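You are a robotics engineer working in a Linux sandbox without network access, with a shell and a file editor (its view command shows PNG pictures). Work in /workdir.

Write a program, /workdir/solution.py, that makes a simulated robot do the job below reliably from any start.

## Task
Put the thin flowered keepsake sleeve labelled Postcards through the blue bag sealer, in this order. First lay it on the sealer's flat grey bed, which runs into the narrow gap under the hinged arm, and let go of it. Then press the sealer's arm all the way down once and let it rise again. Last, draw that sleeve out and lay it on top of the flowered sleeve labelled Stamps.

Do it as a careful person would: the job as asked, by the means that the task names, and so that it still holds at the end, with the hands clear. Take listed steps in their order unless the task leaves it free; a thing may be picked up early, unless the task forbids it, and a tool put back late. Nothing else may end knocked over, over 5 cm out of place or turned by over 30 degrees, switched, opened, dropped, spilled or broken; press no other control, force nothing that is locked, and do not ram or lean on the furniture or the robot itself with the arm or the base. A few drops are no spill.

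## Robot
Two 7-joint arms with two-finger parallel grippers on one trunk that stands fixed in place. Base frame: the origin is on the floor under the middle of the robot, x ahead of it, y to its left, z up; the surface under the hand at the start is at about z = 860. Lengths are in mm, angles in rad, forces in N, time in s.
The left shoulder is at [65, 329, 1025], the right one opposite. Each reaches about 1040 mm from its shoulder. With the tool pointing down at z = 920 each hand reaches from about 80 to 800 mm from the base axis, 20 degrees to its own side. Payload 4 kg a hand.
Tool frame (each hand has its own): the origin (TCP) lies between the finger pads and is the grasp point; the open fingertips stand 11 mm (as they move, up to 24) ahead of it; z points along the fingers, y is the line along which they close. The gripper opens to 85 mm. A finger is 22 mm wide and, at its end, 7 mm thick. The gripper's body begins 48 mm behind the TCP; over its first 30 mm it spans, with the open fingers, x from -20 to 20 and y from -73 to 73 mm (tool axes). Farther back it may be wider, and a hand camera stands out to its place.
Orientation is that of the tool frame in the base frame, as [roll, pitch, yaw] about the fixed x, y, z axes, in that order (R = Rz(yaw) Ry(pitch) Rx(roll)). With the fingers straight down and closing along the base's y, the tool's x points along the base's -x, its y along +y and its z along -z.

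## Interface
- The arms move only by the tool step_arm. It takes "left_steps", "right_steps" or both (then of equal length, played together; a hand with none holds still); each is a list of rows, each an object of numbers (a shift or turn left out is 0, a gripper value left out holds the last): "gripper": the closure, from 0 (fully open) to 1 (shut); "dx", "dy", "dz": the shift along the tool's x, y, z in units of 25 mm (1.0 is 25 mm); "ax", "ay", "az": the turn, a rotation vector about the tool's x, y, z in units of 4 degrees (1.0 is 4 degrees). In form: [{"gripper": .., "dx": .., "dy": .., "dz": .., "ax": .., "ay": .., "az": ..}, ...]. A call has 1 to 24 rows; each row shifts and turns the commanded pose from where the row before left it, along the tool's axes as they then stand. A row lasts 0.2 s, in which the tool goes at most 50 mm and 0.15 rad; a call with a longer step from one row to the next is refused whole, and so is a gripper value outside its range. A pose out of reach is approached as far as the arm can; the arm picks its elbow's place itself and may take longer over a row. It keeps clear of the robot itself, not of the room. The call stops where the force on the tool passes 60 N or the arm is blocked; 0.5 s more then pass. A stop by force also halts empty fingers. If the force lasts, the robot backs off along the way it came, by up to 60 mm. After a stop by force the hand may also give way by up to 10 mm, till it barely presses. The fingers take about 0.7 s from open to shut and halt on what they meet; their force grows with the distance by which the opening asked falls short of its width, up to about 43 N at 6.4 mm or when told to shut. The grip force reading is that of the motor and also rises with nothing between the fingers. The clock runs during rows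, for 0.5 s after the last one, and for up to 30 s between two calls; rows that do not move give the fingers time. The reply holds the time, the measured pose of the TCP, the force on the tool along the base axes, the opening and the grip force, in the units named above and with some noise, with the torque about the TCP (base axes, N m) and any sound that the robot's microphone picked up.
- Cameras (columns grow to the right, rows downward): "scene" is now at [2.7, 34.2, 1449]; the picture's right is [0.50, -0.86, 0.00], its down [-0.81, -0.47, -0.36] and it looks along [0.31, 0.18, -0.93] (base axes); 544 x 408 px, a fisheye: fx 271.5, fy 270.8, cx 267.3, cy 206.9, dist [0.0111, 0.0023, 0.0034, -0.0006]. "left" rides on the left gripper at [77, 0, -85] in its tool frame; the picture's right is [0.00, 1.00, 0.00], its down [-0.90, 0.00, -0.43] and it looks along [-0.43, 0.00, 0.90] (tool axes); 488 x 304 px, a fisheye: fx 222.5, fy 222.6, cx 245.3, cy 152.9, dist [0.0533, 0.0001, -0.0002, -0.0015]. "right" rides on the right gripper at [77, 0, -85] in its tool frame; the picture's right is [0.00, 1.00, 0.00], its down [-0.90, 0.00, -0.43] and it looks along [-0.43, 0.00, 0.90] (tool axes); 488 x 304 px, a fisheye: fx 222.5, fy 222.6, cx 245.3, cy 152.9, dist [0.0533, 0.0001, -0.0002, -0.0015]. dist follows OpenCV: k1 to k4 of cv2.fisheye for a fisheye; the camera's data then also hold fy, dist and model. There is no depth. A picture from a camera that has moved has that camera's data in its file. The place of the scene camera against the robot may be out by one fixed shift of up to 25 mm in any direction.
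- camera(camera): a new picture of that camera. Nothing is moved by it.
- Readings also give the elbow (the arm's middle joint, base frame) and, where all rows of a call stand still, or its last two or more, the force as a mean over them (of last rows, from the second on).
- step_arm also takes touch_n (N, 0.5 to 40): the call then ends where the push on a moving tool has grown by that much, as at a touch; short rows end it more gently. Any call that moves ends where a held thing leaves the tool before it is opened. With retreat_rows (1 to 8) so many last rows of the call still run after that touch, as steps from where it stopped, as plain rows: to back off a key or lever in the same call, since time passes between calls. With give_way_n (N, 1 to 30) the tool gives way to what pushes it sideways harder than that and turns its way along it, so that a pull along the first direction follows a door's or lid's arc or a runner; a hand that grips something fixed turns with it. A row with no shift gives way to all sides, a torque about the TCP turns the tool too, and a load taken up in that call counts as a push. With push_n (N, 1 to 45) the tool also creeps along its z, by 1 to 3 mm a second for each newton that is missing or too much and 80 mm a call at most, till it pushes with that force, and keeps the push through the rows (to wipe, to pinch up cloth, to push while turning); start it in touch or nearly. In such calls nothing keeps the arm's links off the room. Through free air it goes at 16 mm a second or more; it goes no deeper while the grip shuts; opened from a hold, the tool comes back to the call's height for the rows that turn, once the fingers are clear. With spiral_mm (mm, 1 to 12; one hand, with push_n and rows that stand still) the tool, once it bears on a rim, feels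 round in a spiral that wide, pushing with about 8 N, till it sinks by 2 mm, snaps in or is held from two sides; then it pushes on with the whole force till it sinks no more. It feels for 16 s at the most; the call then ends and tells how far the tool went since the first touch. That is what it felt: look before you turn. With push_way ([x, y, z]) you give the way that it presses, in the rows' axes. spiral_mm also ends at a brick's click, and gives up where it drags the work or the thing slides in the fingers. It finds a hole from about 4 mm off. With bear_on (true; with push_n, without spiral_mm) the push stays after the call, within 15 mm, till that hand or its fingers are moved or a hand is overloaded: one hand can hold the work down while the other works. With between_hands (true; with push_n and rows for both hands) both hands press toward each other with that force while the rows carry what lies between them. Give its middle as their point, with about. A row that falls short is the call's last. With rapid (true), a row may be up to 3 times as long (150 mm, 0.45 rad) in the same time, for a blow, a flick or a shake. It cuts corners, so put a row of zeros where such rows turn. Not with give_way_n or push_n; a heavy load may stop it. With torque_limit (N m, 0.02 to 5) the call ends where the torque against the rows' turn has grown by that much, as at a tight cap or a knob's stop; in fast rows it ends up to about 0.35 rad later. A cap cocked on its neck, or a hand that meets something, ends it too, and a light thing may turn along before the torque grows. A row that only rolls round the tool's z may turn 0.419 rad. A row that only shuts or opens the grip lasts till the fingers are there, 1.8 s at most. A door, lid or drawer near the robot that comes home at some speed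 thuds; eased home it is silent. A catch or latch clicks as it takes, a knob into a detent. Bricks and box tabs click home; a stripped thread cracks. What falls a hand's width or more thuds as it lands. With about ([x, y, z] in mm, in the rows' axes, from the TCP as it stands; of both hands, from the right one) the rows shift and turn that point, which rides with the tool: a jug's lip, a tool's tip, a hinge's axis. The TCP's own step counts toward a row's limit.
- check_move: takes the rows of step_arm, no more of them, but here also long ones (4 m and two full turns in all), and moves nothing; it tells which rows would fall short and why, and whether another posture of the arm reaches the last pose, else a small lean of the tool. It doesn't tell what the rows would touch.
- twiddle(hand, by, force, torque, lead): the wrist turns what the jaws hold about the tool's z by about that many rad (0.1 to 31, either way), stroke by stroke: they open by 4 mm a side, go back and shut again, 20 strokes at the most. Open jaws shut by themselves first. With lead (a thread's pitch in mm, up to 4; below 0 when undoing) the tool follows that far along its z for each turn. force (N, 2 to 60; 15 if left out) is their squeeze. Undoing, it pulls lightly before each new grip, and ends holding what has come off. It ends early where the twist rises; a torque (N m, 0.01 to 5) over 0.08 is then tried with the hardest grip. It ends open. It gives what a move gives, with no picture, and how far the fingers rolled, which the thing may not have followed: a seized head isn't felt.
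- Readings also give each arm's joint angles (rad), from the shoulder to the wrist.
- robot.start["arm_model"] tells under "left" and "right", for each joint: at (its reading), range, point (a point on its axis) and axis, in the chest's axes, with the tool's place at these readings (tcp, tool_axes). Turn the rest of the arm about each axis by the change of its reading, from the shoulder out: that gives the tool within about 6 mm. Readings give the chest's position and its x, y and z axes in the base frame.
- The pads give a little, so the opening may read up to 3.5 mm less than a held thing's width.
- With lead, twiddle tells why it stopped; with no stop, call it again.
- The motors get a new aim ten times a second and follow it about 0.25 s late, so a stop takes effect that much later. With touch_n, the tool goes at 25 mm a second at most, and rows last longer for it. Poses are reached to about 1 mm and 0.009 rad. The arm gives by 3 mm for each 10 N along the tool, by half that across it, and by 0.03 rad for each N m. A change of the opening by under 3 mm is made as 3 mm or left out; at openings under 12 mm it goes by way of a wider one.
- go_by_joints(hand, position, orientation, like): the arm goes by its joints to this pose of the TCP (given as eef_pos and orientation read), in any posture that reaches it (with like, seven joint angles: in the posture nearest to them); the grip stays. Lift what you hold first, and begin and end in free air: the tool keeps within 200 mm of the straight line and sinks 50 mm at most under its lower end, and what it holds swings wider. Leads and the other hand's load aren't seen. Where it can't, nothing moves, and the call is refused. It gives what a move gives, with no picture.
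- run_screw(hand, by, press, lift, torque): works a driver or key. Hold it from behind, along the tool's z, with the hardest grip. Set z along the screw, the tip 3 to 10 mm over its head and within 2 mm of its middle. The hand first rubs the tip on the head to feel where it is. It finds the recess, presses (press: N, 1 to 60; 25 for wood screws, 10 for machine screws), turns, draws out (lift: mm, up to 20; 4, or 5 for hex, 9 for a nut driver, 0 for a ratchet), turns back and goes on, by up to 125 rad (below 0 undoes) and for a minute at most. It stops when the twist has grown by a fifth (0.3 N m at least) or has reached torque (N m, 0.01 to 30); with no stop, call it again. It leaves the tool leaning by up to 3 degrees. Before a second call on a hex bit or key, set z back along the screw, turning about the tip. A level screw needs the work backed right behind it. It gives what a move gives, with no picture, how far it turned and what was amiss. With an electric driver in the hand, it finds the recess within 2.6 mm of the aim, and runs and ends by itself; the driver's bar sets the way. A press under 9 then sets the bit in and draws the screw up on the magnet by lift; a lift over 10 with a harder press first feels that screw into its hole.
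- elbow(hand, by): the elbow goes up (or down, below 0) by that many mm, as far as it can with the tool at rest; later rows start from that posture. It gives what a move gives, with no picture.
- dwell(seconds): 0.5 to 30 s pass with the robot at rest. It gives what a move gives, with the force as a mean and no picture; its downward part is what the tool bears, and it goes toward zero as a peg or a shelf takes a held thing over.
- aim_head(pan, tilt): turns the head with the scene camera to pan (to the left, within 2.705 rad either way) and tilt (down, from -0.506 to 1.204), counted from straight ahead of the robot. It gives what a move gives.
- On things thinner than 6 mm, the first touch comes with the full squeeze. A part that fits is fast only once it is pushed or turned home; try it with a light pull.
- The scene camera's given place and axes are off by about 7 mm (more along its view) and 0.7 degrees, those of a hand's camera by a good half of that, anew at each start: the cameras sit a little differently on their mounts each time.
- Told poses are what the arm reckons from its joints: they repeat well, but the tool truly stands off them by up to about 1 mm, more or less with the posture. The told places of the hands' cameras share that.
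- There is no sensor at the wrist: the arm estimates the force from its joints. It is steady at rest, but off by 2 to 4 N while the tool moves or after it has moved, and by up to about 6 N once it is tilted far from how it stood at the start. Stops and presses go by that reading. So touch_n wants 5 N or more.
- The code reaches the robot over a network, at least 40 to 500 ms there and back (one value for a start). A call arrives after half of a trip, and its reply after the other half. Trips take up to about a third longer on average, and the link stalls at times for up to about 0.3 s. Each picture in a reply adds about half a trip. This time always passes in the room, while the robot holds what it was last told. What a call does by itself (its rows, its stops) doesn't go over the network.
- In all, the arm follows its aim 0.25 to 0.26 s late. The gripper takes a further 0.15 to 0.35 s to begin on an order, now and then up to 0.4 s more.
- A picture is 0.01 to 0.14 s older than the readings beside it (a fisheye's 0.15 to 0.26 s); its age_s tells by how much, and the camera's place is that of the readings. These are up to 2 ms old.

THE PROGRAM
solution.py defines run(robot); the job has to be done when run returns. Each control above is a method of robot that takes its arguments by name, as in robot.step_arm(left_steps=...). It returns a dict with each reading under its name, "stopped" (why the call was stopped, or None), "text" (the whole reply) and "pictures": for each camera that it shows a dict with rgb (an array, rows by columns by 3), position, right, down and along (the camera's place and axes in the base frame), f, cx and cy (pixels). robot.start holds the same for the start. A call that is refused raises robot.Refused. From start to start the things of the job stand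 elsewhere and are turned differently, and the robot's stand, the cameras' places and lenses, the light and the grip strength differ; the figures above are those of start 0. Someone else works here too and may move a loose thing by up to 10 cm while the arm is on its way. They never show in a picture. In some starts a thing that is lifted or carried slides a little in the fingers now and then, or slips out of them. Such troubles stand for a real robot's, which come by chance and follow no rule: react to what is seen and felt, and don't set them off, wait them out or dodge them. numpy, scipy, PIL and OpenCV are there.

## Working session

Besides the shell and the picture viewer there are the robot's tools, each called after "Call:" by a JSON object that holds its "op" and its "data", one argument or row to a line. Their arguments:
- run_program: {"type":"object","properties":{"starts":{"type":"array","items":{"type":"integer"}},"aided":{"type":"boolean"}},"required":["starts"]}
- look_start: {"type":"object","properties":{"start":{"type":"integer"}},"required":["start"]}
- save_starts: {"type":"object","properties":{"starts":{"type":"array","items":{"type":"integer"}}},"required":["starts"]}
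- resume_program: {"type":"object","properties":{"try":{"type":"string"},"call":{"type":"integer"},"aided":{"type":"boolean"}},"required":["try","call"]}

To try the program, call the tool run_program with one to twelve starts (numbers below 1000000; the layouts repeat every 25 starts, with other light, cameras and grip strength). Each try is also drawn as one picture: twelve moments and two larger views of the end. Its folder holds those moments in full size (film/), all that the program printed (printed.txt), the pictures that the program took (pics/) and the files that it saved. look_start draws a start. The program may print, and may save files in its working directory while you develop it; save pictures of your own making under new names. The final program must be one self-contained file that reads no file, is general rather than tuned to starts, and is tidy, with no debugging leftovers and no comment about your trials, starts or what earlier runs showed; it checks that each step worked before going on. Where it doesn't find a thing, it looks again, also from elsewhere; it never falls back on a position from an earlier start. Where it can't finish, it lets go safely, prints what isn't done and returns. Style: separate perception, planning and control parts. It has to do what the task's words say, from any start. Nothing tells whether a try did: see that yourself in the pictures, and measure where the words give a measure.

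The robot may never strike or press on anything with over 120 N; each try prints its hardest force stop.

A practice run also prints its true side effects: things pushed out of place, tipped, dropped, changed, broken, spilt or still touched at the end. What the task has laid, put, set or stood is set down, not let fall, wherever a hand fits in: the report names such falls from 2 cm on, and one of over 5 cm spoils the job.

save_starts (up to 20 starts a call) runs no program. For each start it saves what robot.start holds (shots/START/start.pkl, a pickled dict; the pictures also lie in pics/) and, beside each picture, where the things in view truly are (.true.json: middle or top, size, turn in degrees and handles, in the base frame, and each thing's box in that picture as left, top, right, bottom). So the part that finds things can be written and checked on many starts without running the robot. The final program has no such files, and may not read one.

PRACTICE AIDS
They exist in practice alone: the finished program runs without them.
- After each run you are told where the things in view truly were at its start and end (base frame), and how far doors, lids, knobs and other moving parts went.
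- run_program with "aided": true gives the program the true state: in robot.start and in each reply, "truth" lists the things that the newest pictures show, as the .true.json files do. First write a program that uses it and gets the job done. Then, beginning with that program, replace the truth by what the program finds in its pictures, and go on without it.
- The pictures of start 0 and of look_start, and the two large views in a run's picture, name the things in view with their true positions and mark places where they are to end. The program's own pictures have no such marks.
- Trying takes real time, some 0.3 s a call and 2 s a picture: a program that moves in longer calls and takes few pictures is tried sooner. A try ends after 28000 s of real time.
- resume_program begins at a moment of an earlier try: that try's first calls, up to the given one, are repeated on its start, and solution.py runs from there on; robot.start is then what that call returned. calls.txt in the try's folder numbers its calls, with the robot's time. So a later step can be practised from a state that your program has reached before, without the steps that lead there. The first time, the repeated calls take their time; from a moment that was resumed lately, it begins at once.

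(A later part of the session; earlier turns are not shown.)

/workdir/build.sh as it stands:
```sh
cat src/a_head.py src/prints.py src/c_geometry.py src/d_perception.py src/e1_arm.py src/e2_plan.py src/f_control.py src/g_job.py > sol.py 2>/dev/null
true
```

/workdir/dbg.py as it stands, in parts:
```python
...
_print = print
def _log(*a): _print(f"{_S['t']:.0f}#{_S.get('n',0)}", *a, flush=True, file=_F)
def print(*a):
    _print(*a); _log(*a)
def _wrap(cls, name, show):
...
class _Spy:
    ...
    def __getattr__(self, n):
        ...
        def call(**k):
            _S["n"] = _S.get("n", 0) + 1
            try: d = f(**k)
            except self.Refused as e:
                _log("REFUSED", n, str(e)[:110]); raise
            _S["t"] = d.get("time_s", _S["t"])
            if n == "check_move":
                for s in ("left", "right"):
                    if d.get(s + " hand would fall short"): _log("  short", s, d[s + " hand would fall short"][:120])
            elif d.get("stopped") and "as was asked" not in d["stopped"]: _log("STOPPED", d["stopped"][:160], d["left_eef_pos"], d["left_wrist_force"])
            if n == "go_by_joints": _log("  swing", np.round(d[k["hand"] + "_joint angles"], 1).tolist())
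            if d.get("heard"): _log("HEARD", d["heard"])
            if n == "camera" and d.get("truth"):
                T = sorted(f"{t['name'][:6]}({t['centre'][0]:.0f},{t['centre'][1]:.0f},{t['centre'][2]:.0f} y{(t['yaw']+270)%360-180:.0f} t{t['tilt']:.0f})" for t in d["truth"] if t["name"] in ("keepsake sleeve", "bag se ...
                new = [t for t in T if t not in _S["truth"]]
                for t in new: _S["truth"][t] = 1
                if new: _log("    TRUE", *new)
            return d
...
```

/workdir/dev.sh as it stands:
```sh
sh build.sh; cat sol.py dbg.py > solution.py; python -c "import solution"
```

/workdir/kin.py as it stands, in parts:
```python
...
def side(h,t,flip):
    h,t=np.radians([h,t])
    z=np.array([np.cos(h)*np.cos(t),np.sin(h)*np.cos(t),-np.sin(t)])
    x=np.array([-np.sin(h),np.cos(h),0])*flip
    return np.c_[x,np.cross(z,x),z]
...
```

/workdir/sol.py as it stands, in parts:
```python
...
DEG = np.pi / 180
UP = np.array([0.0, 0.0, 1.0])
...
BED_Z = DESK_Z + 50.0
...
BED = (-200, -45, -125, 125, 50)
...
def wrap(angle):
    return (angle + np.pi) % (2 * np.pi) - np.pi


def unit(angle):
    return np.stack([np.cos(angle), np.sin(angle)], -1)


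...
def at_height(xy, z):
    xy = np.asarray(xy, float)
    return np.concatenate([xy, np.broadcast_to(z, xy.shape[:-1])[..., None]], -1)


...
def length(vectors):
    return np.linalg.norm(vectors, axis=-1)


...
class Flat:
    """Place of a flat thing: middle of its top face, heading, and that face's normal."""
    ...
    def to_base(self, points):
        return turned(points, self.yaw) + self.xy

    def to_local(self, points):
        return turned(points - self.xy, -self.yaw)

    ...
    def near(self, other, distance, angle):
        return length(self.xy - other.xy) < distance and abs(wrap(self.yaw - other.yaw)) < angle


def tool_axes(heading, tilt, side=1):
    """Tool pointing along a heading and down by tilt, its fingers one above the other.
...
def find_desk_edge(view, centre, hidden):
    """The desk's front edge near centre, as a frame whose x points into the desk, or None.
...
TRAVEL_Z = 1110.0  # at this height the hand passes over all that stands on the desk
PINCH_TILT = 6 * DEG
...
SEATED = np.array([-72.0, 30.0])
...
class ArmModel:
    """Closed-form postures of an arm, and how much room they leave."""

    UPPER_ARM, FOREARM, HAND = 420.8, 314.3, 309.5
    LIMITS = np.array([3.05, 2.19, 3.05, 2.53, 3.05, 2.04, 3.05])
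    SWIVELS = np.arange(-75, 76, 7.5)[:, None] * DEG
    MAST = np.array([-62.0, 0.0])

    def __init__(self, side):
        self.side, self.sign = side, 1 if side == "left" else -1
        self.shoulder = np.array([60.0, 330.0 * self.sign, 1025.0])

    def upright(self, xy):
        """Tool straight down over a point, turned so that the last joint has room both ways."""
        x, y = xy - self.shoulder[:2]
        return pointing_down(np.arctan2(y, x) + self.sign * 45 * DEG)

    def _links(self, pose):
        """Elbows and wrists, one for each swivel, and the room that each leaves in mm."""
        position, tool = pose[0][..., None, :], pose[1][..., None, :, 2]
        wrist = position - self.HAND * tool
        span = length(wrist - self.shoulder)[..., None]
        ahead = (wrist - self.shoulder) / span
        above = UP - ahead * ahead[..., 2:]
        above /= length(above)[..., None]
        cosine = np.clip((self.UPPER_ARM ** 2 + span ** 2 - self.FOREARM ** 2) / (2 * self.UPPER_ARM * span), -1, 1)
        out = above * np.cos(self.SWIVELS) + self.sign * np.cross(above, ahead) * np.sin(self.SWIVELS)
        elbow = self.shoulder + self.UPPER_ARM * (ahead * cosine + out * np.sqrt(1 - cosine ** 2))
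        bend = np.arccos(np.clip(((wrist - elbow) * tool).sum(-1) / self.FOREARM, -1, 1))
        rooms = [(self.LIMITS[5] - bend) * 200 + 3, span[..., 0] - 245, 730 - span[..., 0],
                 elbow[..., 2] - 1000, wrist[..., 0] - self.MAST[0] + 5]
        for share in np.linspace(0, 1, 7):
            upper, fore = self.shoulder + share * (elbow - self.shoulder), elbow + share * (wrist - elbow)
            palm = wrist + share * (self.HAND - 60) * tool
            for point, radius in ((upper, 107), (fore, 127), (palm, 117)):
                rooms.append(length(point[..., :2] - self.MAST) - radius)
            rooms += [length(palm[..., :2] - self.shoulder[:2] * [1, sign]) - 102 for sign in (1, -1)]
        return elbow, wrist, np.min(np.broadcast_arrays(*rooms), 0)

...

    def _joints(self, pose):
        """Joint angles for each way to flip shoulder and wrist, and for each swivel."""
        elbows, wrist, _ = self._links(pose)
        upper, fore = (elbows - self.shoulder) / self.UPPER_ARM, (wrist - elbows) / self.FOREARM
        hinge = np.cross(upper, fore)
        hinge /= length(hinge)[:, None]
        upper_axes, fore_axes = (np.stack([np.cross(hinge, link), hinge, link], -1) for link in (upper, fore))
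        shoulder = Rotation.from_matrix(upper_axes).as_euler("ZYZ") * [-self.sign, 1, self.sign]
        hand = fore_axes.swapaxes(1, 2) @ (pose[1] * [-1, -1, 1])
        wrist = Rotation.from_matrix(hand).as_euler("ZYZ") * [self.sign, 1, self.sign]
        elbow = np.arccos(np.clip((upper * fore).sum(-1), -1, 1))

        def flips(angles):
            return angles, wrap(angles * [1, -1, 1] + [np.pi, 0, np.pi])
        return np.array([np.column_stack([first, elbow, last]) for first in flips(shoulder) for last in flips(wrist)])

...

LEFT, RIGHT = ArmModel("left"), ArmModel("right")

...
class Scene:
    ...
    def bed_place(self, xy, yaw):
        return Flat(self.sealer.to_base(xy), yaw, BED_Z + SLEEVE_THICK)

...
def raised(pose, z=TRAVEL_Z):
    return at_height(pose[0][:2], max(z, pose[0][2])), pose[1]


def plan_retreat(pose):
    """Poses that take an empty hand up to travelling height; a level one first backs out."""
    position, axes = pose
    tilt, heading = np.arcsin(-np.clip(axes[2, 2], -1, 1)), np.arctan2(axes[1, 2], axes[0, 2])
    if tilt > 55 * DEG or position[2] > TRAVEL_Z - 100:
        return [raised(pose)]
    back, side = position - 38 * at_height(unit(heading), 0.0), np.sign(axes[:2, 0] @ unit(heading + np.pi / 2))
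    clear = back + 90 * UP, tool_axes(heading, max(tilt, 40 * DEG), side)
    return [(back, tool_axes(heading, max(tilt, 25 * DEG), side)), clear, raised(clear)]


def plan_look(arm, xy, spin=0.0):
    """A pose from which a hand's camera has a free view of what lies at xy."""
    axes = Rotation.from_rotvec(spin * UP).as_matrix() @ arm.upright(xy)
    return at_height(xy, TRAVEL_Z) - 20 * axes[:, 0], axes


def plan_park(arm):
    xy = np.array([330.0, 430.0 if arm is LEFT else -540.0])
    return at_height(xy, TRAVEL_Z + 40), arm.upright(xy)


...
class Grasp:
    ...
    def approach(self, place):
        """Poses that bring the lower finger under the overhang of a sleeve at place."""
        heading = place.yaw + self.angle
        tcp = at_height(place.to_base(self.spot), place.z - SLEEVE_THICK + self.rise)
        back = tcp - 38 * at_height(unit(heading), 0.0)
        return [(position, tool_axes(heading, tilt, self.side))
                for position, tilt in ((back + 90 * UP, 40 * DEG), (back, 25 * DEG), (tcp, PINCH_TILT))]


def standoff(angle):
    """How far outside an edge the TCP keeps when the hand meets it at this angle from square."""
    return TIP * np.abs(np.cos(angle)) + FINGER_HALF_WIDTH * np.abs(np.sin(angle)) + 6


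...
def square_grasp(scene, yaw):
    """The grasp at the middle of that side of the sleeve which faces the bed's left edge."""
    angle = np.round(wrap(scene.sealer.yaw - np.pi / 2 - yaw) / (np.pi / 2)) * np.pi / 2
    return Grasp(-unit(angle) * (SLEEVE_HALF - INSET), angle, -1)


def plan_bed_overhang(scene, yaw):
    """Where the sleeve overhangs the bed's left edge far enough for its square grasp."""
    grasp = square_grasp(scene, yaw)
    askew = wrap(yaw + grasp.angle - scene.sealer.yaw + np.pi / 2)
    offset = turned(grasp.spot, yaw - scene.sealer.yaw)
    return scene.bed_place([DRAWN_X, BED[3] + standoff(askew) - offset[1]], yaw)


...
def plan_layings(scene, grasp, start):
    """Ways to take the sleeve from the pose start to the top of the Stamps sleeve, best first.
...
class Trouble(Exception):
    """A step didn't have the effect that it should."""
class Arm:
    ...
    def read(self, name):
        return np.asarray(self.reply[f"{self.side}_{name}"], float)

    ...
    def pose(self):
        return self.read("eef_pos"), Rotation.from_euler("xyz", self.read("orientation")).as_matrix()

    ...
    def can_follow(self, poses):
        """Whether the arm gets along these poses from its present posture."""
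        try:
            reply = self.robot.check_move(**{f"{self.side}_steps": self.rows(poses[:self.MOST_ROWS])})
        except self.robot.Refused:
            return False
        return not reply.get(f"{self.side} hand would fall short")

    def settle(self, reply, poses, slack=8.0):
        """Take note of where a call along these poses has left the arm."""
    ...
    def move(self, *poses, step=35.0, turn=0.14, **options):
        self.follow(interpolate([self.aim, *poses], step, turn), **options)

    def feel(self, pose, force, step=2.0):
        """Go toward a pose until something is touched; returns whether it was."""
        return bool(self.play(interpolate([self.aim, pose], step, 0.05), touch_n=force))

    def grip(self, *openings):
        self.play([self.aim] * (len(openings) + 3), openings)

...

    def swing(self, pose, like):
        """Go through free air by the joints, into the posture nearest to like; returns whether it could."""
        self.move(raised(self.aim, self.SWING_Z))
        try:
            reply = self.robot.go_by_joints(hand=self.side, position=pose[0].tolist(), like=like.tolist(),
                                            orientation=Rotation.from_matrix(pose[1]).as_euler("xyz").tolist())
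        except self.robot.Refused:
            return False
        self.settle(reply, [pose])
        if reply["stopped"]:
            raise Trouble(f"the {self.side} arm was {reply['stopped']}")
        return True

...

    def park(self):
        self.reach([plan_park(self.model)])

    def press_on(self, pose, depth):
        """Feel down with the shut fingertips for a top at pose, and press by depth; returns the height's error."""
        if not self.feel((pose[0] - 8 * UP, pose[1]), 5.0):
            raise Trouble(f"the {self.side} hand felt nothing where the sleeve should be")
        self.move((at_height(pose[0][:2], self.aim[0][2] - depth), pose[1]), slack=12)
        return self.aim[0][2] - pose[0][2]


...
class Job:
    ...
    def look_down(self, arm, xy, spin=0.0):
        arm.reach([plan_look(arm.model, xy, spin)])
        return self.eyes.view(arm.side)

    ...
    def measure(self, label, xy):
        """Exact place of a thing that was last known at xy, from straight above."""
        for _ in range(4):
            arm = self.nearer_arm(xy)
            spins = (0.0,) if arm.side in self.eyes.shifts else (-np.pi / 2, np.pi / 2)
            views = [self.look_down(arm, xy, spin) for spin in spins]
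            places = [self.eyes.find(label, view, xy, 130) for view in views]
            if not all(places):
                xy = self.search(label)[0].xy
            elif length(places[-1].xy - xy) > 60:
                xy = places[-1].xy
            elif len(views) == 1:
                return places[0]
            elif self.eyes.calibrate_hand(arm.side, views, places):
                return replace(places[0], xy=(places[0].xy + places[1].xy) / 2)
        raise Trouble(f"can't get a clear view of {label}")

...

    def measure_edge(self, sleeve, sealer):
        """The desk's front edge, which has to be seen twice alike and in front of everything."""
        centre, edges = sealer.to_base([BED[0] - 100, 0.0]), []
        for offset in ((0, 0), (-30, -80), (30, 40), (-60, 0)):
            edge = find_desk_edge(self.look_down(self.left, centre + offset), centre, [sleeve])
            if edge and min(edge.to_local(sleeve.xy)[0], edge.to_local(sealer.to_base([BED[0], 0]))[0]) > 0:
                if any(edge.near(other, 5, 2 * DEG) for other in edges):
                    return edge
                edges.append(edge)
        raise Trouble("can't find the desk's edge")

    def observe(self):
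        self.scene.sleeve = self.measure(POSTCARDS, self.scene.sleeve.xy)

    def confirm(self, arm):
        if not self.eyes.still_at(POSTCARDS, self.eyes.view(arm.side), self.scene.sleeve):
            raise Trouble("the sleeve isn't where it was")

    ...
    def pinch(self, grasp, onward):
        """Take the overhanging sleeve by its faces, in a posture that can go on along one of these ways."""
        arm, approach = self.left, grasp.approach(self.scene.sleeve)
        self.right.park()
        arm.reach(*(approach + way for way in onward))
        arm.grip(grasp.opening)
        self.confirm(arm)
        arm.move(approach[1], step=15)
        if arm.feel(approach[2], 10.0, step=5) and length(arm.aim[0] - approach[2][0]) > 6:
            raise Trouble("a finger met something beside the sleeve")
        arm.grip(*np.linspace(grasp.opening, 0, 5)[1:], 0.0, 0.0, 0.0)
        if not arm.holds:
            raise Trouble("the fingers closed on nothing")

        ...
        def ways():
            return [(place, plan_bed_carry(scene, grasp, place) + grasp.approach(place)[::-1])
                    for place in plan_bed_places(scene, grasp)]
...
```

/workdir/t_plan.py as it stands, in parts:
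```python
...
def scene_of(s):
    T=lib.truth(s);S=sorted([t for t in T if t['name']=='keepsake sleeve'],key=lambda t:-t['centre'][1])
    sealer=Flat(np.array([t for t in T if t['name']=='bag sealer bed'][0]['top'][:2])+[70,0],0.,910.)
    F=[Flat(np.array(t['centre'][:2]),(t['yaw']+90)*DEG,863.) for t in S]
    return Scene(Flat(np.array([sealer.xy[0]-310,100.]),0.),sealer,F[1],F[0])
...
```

View /workdir/v/m.png

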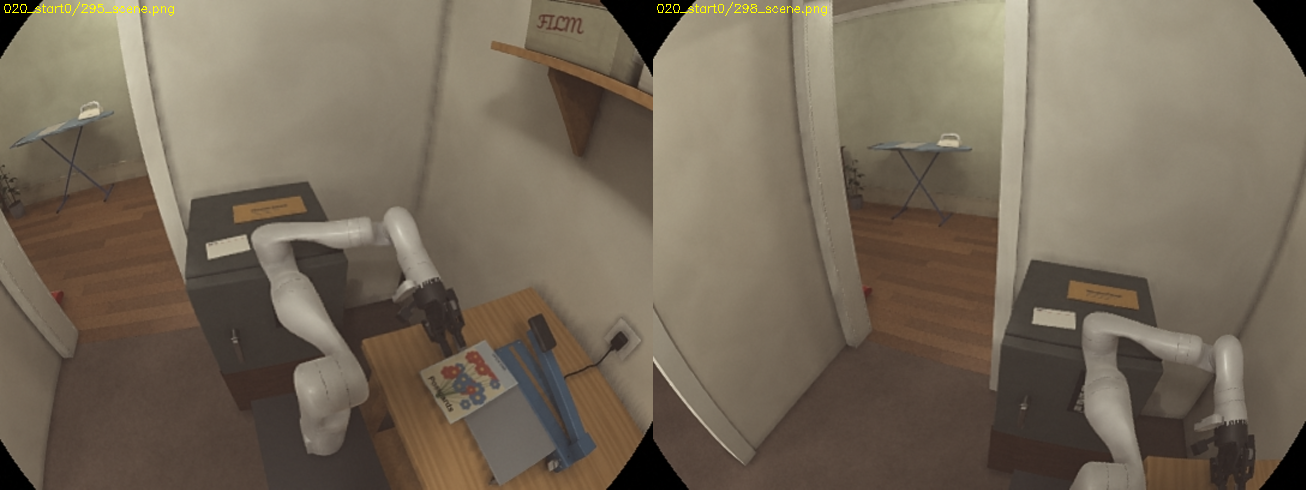

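```bash
cd /workdir && cat > t_post.py <<'E'
from t_plan import *
np.set_printoptions(precision=1,suppress=True,linewidth=200)
for xy in ([330,430],[230,200],[380,195],[510,290],[450,-100]):
    J=LEFT._joints(plan_look(LEFT,np.array(xy,float)))
    print(xy,J[0,10],J[2,10])
for s in (0,1,15):
    sc=scene_of(s)
    sc.sleeve=plan_bed_overhang(replace(sc,sleeve=sc.bed_place(SEATED,0.)),0.);g=square_grasp(sc,0.)
    ap=g.approach(sc.sleeve);l=plan_layings(sc,g,ap[-1])[0]
    path=[raised(ap[0],1160)]+ap+l.carry+[l.lower[0],l.lower[-1]]
    print('start',s)
    for p in path:
        J=LEFT._joints(p);e,w,r=LEFT._links(p)
        print(p[0].round(),[(i,J[0,i].tolist().__repr__()[:0]+str(J[0,i]),int(e[i,2]),int(r[i])) for i in (8,12)])
E
python t_post.py; grep -h "swing\|like\|shut\|at " runs/016_start6/printed.txt | cut -c1-170 | head
```

```text
[330, 430] [ 2.7  0.  -3.1  1.7  0.   1.5  2.4] [-0.4 -0.   0.   1.7  0.   1.5  2.4]
[230, 200] [-2.6  0.2 -3.1  1.8  0.   1.5  2.4] [ 0.6 -0.2  0.   1.8  0.   1.5  2.4]
[380, 195] [0.4 0.1 0.  1.5 0.  1.5 2.4] [-2.8 -0.1 -3.1  1.5  0.   1.5  2.4]
[510, 290] [ 0.1  0.4 -0.   1.2  0.   1.6  2.4] [-3.1 -0.4 -3.1  1.2  0.   1.6  2.4]
[450, -100] [ 0.8  0.8 -0.   0.5  0.   1.9  2.4] [-2.3 -0.8  3.1  0.5  0.   1.9  2.4]
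start 0
[ 365.  388. 1160.] [(8, '[-0.3  0.3  0.7  1.5 -0.7  2.1 -2.3]', 1422, -5), (12, '[-1.2  0.3 -0.7  1.5 -0.5  1.8 -2.6]', 1422, 42)]
[ 365.  388. 1020.] [(8, '[-0.4  0.5  0.5  1.8 -0.7  1.7 -2. ]', 1399, 61), (12, '[-1.2  0.5 -0.5  1.8 -0.5  1.5 -2.4]', 1399, 112)]
[365. 388. 930.] [(8, '[-0.6  0.8  0.4  1.8 -0.8  1.7 -1.8]', 1319, 68), (12, '[-1.1  0.8 -0.4  1.8 -0.5  1.4 -2.1]', 1319, 124)]
[365. 350. 930.] [(8, '[-0.6  1.   0.3  1.8 -0.8  1.9 -1.6]', 1251, 37), (12, '[-1.   1.  -0.3  1.8 -0.6  1.6 -2. ]', 1251, 100)]
[365. 350. 980.] [(8, '[-0.5  0.7  0.4  1.9 -0.8  1.8 -1.8]', 1334, 45), (12, '[-1.1  0.7 -0.4  1.9 -0.6  1.5 -2.1]', 1334, 108)]
[ 318. -148.  980.] [(8, '[ 1.5  0.4  0.7  2.3 -2.4  0.7 -2.2]', 1413, 68), (12, '[ 0.4  0.4 -0.7  2.3 -3.1  0.5 -1.3]', 1413, 68)]
[ 318. -148.  980.] [(8, '[ 1.5  0.4  0.7  2.3 -2.4  0.7 -2.2]', 1413, 68), (12, '[ 0.4  0.4 -0.7  2.3 -3.1  0.5 -1.3]', 1413, 68)]
[ 318. -148.  928.] [(8, '[ 1.3  0.5  0.5  2.4 -2.6  0.8 -2. ]', 1386, 52), (12, '[ 0.6  0.5 -0.5  2.4 -3.1  0.7 -1.3]', 1386, 52)]
[ 301. -103.  903.] [(8, '[ 1.5  0.4  0.6  2.  -0.9  0.4  2.6]', 1407, 83), (12, '[ 0.5  0.4 -0.6  2.   0.5  0.3  1.3]', 1407, 149)]
start 1
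[ 315.  288. 1160.] [(8, '[ 0.6  0.2  1.4  1.8 -0.7  2.  -2.3]', 1438, 11), (12, '[-1.9  0.2 -1.4  1.8 -0.6  1.7 -2.7]', 1438, 69)]
[ 315.  288. 1020.] [(8, '[ 0.   0.3  0.8  2.1 -0.7  1.6 -2. ]', 1426, 85), (12, '[-1.3  0.3 -0.8  2.1 -0.6  1.3 -2.4]', 1426, 130)]
[315. 288. 930.] [(8, '[-0.4  0.7  0.4  2.2 -0.8  1.5 -1.6]', 1349, 104), (12, '[-1.1  0.7 -0.4  2.2 -0.6  1.2 -2. ]', 1349, 105)]
[315. 250. 930.] [(8, '[-0.5  1.   0.3  2.2 -0.9  1.7 -1.4]', 1266, 76), (12, '[-1.   1.  -0.3  2.2 -0.8  1.3 -1.8]', 1266, 102)]
[ 315.  250. 1000.] [(8, '[-0.3  0.6  0.5  2.2 -0.9  1.7 -1.7]', 1376, 69), (12, '[-1.1  0.6 -0.5  2.2 -0.7  1.3 -2. ]', 1376, 95)]
[ 302. -174. 1000.] [(8, '[ 1.5  0.4  0.7  2.1 -1.6  0.6 -2.9]', 1419, 99), (12, '[ 0.4  0.4 -0.7  2.1 -1.3  0.1 -3. ]', 1419, 143)]
[ 302. -174. 1000.] [(8, '[ 1.5  0.4  0.7  2.1 -1.6  0.6 -2.9]', 1419, 99), (12, '[ 0.4  0.4 -0.7  2.1 -1.3  0.1 -3. ]', 1419, 143)]
[ 302. -174.  942.] [(8, '[ 1.4  0.5  0.6  2.1 -1.9  0.6 -2.5]', 1400, 87), (12, '[ 0.5  0.5 -0.6  2.1 -2.6  0.2 -1.6]', 1400, 120)]
[ 292. -121.  901.] [(8, '[ 1.4  0.5  0.5  1.8 -0.6  0.7  2.4]', 1394, 77), (12, '[ 0.7  0.5 -0.5  1.8  0.3  0.6  1.7]', 1394, 194)]
start 15
[ 415.  338. 1160.] [(8, '[-0.2  0.3  0.6  1.5 -0.8  2.  -2.4]', 1420, 10), (12, '[-1.1  0.3 -0.6  1.5 -0.6  1.7 -2.7]', 1420, 63)]
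[ 415.  338. 1020.] [(8, '[-0.2  0.5  0.5  1.8 -0.8  1.7 -2.1]', 1397, 72), (12, '[-1.   0.5 -0.5  1.8 -0.5  1.4 -2.5]', 1397, 129)]
[415. 338. 930.] [(8, '[-0.4  0.8  0.4  1.8 -0.9  1.7 -1.8]', 1318, 73), (12, '[-0.9  0.8 -0.4  1.8 -0.6  1.4 -2.2]', 1318, 138)]
[415. 300. 930.] [(8, '[-0.5  1.   0.3  1.8 -1.   1.9 -1.7]', 1250, 38), (12, '[-0.9  1.  -0.3  1.8 -0.8  1.5 -2. ]', 1250, 112)]
[ 415.  300. 1055.] [(8, '[-0.3  0.6  0.5  1.8 -1.   1.9 -2. ]', 1370, 26), (12, '[-0.9  0.6 -0.5  1.8 -0.8  1.6 -2.3]', 1370, 98)]
[ 415. -113. 1055.] [(8, '[ 1.6  0.3  0.9  2.1 -2.1  0.4 -2.6]', 1429, 118), (12, '[ 0.1  0.3 -0.9  2.1  2.5  0.2 -0.7]', 1429, 122)]
[ 514. -113. 1055.] [(8, '[ 1.1  0.4  0.6  1.9 -1.8  0.5 -2.8]', 1413, 138), (12, '[ 0.2  0.4 -0.6  1.9 -2.7  0.1 -1.7]', 1413, 186)]
[ 514. -113.  928.] [(8, '[ 1.   0.6  0.4  2.1 -2.4  0.7 -2.2]', 1363, 144), (12, '[ 0.3  0.6 -0.4  2.1 -3.   0.5 -1.4]', 1363, 144)]
[487. -74. 903.] [(8, '[ 1.   0.6  0.5  1.7 -0.8  0.6  2.5]', 1376, 152), (12, '[ 0.4  0.6 -0.5  1.7  0.3  0.4  1.5]', 1376, 236)]
like [-0.49, 0.3, 0.0, 1.56, -0.52, 1.76, 0.74]
swing 186.5 [ 391.4  334.6 1099.9] [ 391.2  334.7 1100. ] F [2.  1.2 1.7] w 56.5 [-0.47, 0.3, 0.02, 1.56, -0.52, 1.76, 0.75] None None
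at 192.0 [382.4 297.9 930.1] [382.7 297.7 930. ] F [4.3 5.2 2.7] w 56.5 [-0.67, 1.0, -0.1, 1.74, -0.72, 1.7, 1.24] None None
shut 195.8 [382.4 298.2 929.7] [382.7 297.7 930. ] F [4.2 5.1 2.8] w 2.8 [-0.67, 1.0, -0.1, 1.74, -0.72, 1.7, 1.24] None None
```

```bash
cd /workdir && python - <<'E'
def sub(path, old, new, count=1):
    s=open(path).read()
    assert old in s, (path, old)
    open(path,'w').write(s.replace(old,new,count))
def between(path, a, b, new):
    s=open(path).read(); i=s.index(a); j=s.index(b,i)
    open(path,'w').write(s[:i]+new+s[j:])
p='src/e1_arm.py'
between(p,'    def _joints(self, pose):','LEFT, RIGHT =','''    def posture(self, pose):
        """Joint angles for a pose, with the elbow high and the upper arm and forearm untwisted."""
        elbows, wrist, rooms = self._links(pose)
        elbow = elbows[np.argmax(np.minimum(rooms, 40) - 20 * np.abs(self.SWIVELS[:, 0]))]
        upper, fore = (elbow - self.shoulder) / self.UPPER_ARM, (wrist[0] - elbow) / self.FOREARM
        hinge = np.cross(upper, fore) / length(np.cross(upper, fore))
        upper_axes, fore_axes = (np.column_stack([np.cross(hinge, link), hinge, link]) for link in (upper, fore))

        def angles(axes, twist):
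            """Turn, bend and turn; of the two solutions, that with the smaller twist."""
            first = Rotation.from_matrix(axes).as_euler("ZYZ")
            return min(first, wrap(first * [1, -1, 1] + [np.pi, 0, np.pi]), key=lambda turns: abs(turns[twist]))
        joints = np.r_[angles(upper_axes, 2), np.arccos(upper @ fore), angles(fore_axes.T @ (pose[1] * [-1, -1, 1]), 0)]
        return joints * [-self.sign, 1, self.sign, 1, self.sign, 1, self.sign]


''')
sub(p,'''    LIMITS = np.array([3.05, 2.19, 3.05, 2.53, 3.05, 2.04, 3.05])
''','''    WRIST_BEND = 2.04
''')
sub(p,'self.LIMITS[5]','self.WRIST_BEND')
sub(p,'''"""Tool straight down over a point, turned so that the last joint has room both ways."""''','''"""Tool straight down over a point, with its camera toward the robot and a little inward."""''')

p='src/e2_plan.py'
between(p,'def plan_retreat(pose):','def plan_look(','''def plan_entry(position, heading, side, tilt):
    """Poses from travelling height down to just behind a position, for a hand that comes in from the side."""
    back = position - 38 * at_height(unit(heading), 0.0)
    aloft = np.array([max(back[0], 260.0), back[1], TRAVEL_Z])
    return [(point, tool_axes(heading, max(tilt, least * DEG), side))
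            for point, least in ((aloft, 65), (back + 90 * UP, 40), (back, 25))]


def plan_retreat(pose):
    """Poses that take an empty hand up to travelling height; one that came from the side first backs out."""
    position, axes = pose
    tilt, heading = np.arcsin(-np.clip(axes[2, 2], -1, 1)), np.arctan2(axes[1, 2], axes[0, 2])
    if tilt > 62 * DEG:
        return [raised(pose)]
    entry = plan_entry(position, heading, np.sign(axes[:2, 0] @ unit(heading + np.pi / 2)), tilt)
    return entry[::-1] if position[2] < BED_Z + 50 else entry[:1]


''')
between(p,'        back = tcp - 38 * at_height(unit(heading), 0.0)\n        return [(position','def standoff','''        return plan_entry(tcp, heading, self.side, PINCH_TILT) + [(tcp, tool_axes(heading, PINCH_TILT, self.side))]


''')

p='src/f_control.py'
between(p,'    def swing(self, pose, like):','    def park(self):','''    def swing(self, pose):
        """Go through free air by the joints, into the model's posture; returns whether it could."""
        self.move(raised(self.aim, self.SWING_Z))
        try:
            reply = self.robot.go_by_joints(hand=self.side, position=pose[0].tolist(),
                                            orientation=Rotation.from_matrix(pose[1]).as_euler("xyz").tolist(),
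                                            like=self.model.posture(pose).tolist())
        except self.robot.Refused:
            return False
        self.settle(reply, [pose])
        if reply["stopped"]:
            raise Trouble(f"the {self.side} arm was {reply['stopped']}")
        return True

    def reach(self, *paths):
        """Travel to the start of the first path that can be followed to its end; returns its index.

        Rows would let the elbow sink where a turning joint nears its end, so a
        large change of posture is made by the joints.
        """
        aloft = raised(paths[0][0], self.SWING_Z)
        change = np.abs(self.model.posture(aloft) - self.read("joint angles"))[2::2]
        for swing in (True, False) if (change > [1.0, 1.3, 2.2]).any() else (False, True):
            if not swing or self.swing(aloft):
                for index, path in enumerate(paths):
                    way = [raised(self.aim), raised(path[0]), *path]
                    if self.can_follow(way):
                        self.move(*way[:3])
                        return index
        raise Trouble(f"the {self.side} arm found no way to where it is needed")

''')
sub(p,'''        self.reach([plan_park(self.model)])
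''','''        pose = plan_park(self.model)
        if length(self.aim[0] - pose[0]) > 1:
            self.reach([pose])
''')
sub(p,'''        if not self.feel((pose[0] - 8 * UP, pose[1]), 5.0):
            raise''','''        touched = self.feel((pose[0] - 14 * UP, pose[1]), 5.0)
        print("felt", touched, self.read("eef_pos") - pose[0], self.read("wrist_force"))
        if not touched:
            raise''')
sub(p,'''        return self.aim[0][2] - pose[0][2]''','''        print("pressed", self.read("eef_pos") - pose[0], self.read("wrist_force"))
        return self.aim[0][2] - pose[0][2]''')

p='src/g_job.py'
sub(p,'(-np.pi / 2, np.pi / 2)','(0.0, np.pi)')
sub(p,'''        arm.grip(grasp.opening)
        self.confirm(arm)
        arm.move(approach[1], step=15)
        if arm.feel(approach[2], 10.0, step=5) and length(arm.aim[0] - approach[2][0]) > 6:''','''        arm.grip(grasp.opening)
        arm.move(approach[1], step=20)
        self.confirm(arm)
        arm.move(approach[2], step=15)
        if arm.feel(approach[3], 10.0, step=5) and length(arm.aim[0] - approach[3][0]) > 6:''')
between(p,'    def measure_edge(','    def observe(','''    def measure_edge(self, sleeve, sealer):
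        """The desk's front edge. The camera ends up over the desk, where it can't see the edge's face."""
        edge = Flat(sealer.to_base([BED[0] - 100, 0.0]), sealer.yaw)
        for aside in (0, 0, -60, -60, 60, 60):
            view = self.look_down(self.left, edge.to_base([50, aside]), np.pi / 3)
            last, seen = edge, find_desk_edge(view, edge.xy, [sleeve])
            if seen and min(seen.to_local(sleeve.xy)[0], seen.to_local(sealer.to_base([BED[0], 0]))[0]) > 0:
                edge = seen
                if edge.near(last, 8, 2 * DEG):
                    return edge
        raise Trouble("can't find the desk's edge")

''')
p='dbg.py'
sub(p,'''    _print(*a); _log(*a)''','''    _log(*a)
    if str(a[0]).startswith(("Done","Not done")): _print(*a)''')
sub(p,'''            if d.get("heard")''','''            for s in ("left", "right"):
                if n == "step_arm" and d[s + "_elbow"][2] < 1130: _log("LOW ELBOW", s, d[s + "_elbow"], np.round(d[s + "_joint angles"], 1).tolist())
            if d.get("heard")''')
E
sh dev.sh; python - <<'E'
import warnings;warnings.simplefilter('ignore')
from sol import *
np.set_printoptions(precision=1,suppress=True)
for xy in ([330,430],[160,95],[250,195],[300,145]):
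    p=plan_look(LEFT,np.array(xy,float),np.pi/3)
    print(xy,p[0]+77*p[1][:,0],LEFT.posture(p),LEFT.posture(plan_look(LEFT,np.array(xy,float),np.pi)))
print(RIGHT.posture(plan_park(RIGHT)))
E
```

```text
[330, 430] [ 363.   383.5 1110. ] [-0.4 -0.1  0.   1.7  0.   1.5  1.4] [-0.3 -0.1  0.   1.7  0.   1.5 -0.8]
[160, 95] [ 115.1   59.9 1110. ] [ 1.1 -0.1  0.   1.8  0.   1.5  1.4] [ 1.2 -0.2  0.   1.8 -0.   1.5 -0.8]
[250, 195] [ 230.1  141.6 1110. ] [ 0.5 -0.2  0.   1.8  0.   1.5  1.4] [ 0.7 -0.2  0.   1.8 -0.   1.5 -0.8]
[300, 145] [ 278.1   92.4 1110. ] [ 0.6 -0.   0.   1.7  0.   1.5  1.4] [ 0.7 -0.1  0.   1.7  0.   1.5 -0.8]
[-0.7  0.1  0.   1.5 -0.   1.6  2.4]
```

Call:
{"op": "run_program", "data": {
  "starts": [0,1,15],
  "aided": true
}}

```text
start 0: the program ran to its end; ended at 457 s after 260 calls; force stops 0; side effects: none; picture: runs/021_start0/film.png
truly, at the start (base frame, mm): keepsake sleeve middle [242.0, 149.0, 861.0], turned 1.0 degrees; bag sealer bed top [440.0, 195.0, 910.0], turned 90.0 degrees; bag sealer arm middle [510.0, 201.0, 976.0], turned to -0.0 degrees (shut 0.0, open 16.0); keepsake sleeve middle [330.0, -182.0, 861.0], turned 109.0 degrees; bag sealer timer dial middle [456.0, 45.0, 884.0], turned to 0.0 degrees (shut 0.0, open 120.0); bag sealer middle [432.0, 180.0, 902.0], turned -90.0 degrees; slide viewer power switch middle [445.0, -330.0, 909.0], turned to -0.0 degrees (shut 0.0, open 40.0); slide viewer middle [540.0, -380.0, 945.0], turned -90.0 degrees; bag sealer cord middle [689.0, 187.0, 875.0]; bag sealer plug middle [788.0, 180.0, 970.0], turned -90.0 degrees; slide viewer focus dial middle [442.0, -415.0, 903.0], turned to 0.0 degrees (shut 0.0, open 180.0)
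truly, at the end (base frame, mm): keepsake sleeve middle [338.0, -203.0, 864.0], turned -71.0 degrees; bag sealer bed top [440.0, 195.0, 910.0], turned 90.0 degrees; bag sealer arm middle [510.0, 201.0, 976.0], turned to -0.0 degrees (shut 0.0, open 16.0); keepsake sleeve middle [330.0, -182.0, 861.0], turned 109.0 degrees; photo slide middle [300.0, -550.0, 865.0], turned -90.0 degrees; photo slide middle [360.0, -550.0, 865.0], turned -90.0 degrees; photo slide middle [300.0, -610.0, 865.0], turned -90.0 degrees; photo slide middle [360.0, -610.0, 865.0], turned -90.0 degrees; slide tray middle [330.0, -610.0, 866.0], turned 90.0 degrees; slide viewer focus dial middle [442.0, -415.0, 903.0], turned to 0.0 degrees (shut 0.0, open 180.0); photo slide middle [300.0, -670.0, 865.0], turned -90.0 degrees; photo slide middle [360.0, -670.0, 865.0], turned -90.0 degrees; slide viewer power switch middle [445.0, -330.0, 909.0], turned to -0.0 degrees (shut 0.0, open 40.0); slide viewer middle [540.0, -380.0, 945.0], turned -90.0 degrees; bag sealer middle [432.0, 180.0, 902.0], turned -90.0 degrees; brass bangle middle [290.0, -820.0, 866.0], turned 90.0 degrees
truly, parts that move: bag sealer arm turns from 0 (shut) to 16 (open) degrees: -0 at the start, -0 to 14.8 on the way, -0 at the end; bag sealer timer dial turns from 0 (shut) to 120 (open) degrees: 0 at the start, 0 to 0 on the way, 0 at the end; slide viewer power switch turns from 0 (shut) to 40 (open) degrees: -0 at the start, -0 to -0 on the way, -0 at the end; slide viewer focus dial turns from 0 (shut) to 180 (open) degrees: 0 at the start, 0 to 0 on the way, 0 at the end
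Done.

start 1: the program ran to its end; ended at 501 s after 306 calls; force stops 0; side effects: none; picture: runs/021_start1/film.png
truly, at the start (base frame, mm): keepsake sleeve middle [190.0, 68.0, 861.0], turned -180.0 degrees; bag sealer bed top [390.0, 95.0, 910.0], turned 90.0 degrees; bag sealer arm middle [460.0, 101.0, 976.0], turned to -0.0 degrees (shut 0.0, open 16.0); keepsake sleeve middle [306.0, -199.0, 861.0], turned 98.0 degrees; bag sealer middle [382.0, 80.0, 902.0], turned -90.0 degrees; bag sealer timer dial middle [406.0, -55.0, 884.0], turned to 0.0 degrees (shut 0.0, open 120.0); slide viewer power switch middle [395.0, -430.0, 909.0], turned to -0.0 degrees (shut 0.0, open 40.0); bag sealer cord middle [639.0, 87.0, 875.0]; small carton middle [620.0, -120.0, 1560.0], turned -89.0 degrees; bag sealer plug middle [738.0, 80.0, 970.0], turned -90.0 degrees
truly, at the end (base frame, mm): keepsake sleeve middle [313.0, -224.0, 864.0], turned -81.0 degrees; bag sealer bed top [390.0, 95.0, 910.0], turned 90.0 degrees; bag sealer arm middle [460.0, 101.0, 976.0], turned to -0.0 degrees (shut 0.0, open 16.0); keepsake sleeve middle [306.0, -202.0, 861.0], turned 99.0 degrees; slide viewer focus dial middle [392.0, -515.0, 903.0], turned to 0.0 degrees (shut 0.0, open 180.0); slide viewer power switch middle [395.0, -430.0, 909.0], turned to -0.0 degrees (shut 0.0, open 40.0); slide viewer middle [490.0, -480.0, 945.0], turned -90.0 degrees; photo slide middle [310.0, -650.0, 865.0], turned -90.0 degrees; photo slide middle [250.0, -650.0, 865.0], turned -90.0 degrees; photo slide middle [310.0, -710.0, 865.0], turned -90.0 degrees; slide tray middle [280.0, -710.0, 866.0], turned 90.0 degrees; photo slide middle [250.0, -710.0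, 865.0], turned -90.0 degrees; photo slide middle [310.0, -770.0, 865.0], turned -90.0 degrees; photo slide middle [250.0, -770.0, 865.0], turned -90.0 degrees; slide viewer plug middle [738.0, -600.0, 970.0], turned -90.0 degrees
truly, parts that move: bag sealer arm turns from 0 (shut) to 16 (open) degrees: -0 at the start, -0 to 14.7 on the way, -0 at the end; bag sealer timer dial turns from 0 (shut) to 120 (open) degrees: 0 at the start, 0 to 0 on the way, 0 at the end; slide viewer power switch turns from 0 (shut) to 40 (open) degrees: -0 at the start, -0 to -0 on the way, -0 at the end; slide viewer focus dial turns from 0 (shut) to 180 (open) degrees: 0 at the start, 0 to 0 on the way, 0 at the end
Done.

start 15: the program ran to its end; ended at 650 s after 473 calls; force stops 1, the hardest at 60 N; side effects: none; picture: runs/021_start15/film.png
truly, at the start (base frame, mm): keepsake sleeve middle [305.0, 132.0, 861.0], turned -5.0 degrees; bag sealer bed top [490.0, 145.0, 910.0], turned 90.0 degrees; bag sealer arm middle [560.0, 151.0, 976.0], turned to -0.0 degrees (shut 0.0, open 16.0); keepsake sleeve middle [535.0, -143.0, 861.0], turned 78.0 degrees; bag sealer timer dial middle [506.0, -5.0, 884.0], turned to 0.0 degrees (shut 0.0, open 120.0); bag sealer middle [482.0, 130.0, 902.0], turned -90.0 degrees; slide viewer power switch middle [495.0, -380.0, 909.0], turned to -0.0 degrees (shut 0.0, open 40.0)
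truly, at the end (base frame, mm): keepsake sleeve middle [556.0, -152.0, 864.0], turned 56.0 degrees; bag sealer bed top [490.0, 145.0, 910.0], turned 90.0 degrees; bag sealer arm middle [560.0, 151.0, 976.0], turned to -0.0 degrees (shut 0.0, open 16.0); keepsake sleeve middle [535.0, -143.0, 861.0], turned 78.0 degrees; photo slide middle [350.0, -600.0, 865.0], turned -90.0 degrees; photo slide middle [410.0, -600.0, 865.0], turned -90.0 degrees; slide viewer focus dial middle [492.0, -465.0, 903.0], turned to 0.0 degrees (shut 0.0, open 180.0); photo slide middle [350.0, -660.0, 865.0], turned -90.0 degrees; slide tray middle [380.0, -660.0, 866.0], turned 90.0 degrees; photo slide middle [410.0, -660.0, 865.0], turned -90.0 degrees; slide viewer power switch middle [495.0, -380.0, 909.0], turned to -0.0 degrees (shut 0.0, open 40.0); photo slide middle [350.0, -720.0, 865.0], turned -90.0 degrees; photo slide middle [410.0, -720.0, 865.0], turned -90.0 degrees; slide viewer middle [590.0, -430.0, 945.0], turned -90.0 degrees; brass bangle middle [340.0, -870.0, 866.0], turned 90.0 degrees
truly, parts that move: bag sealer arm turns from 0 (shut) to 16 (open) degrees: -0 at the start, -0 to 14.8 on the way, -0 at the end; bag sealer timer dial turns from 0 (shut) to 120 (open) degrees: 0 at the start, 0 to 0 on the way, 0 at the end; slide viewer power switch turns from 0 (shut) to 40 (open) degrees: -0 at the start, -0 to -0 on the way, -0 at the end; slide viewer focus dial turns from 0 (shut) to 180 (open) degrees: 0 at the start, 0 to 0 on the way, 0 at the end
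Not done: laying the sleeve on the Stamps sleeve.
```

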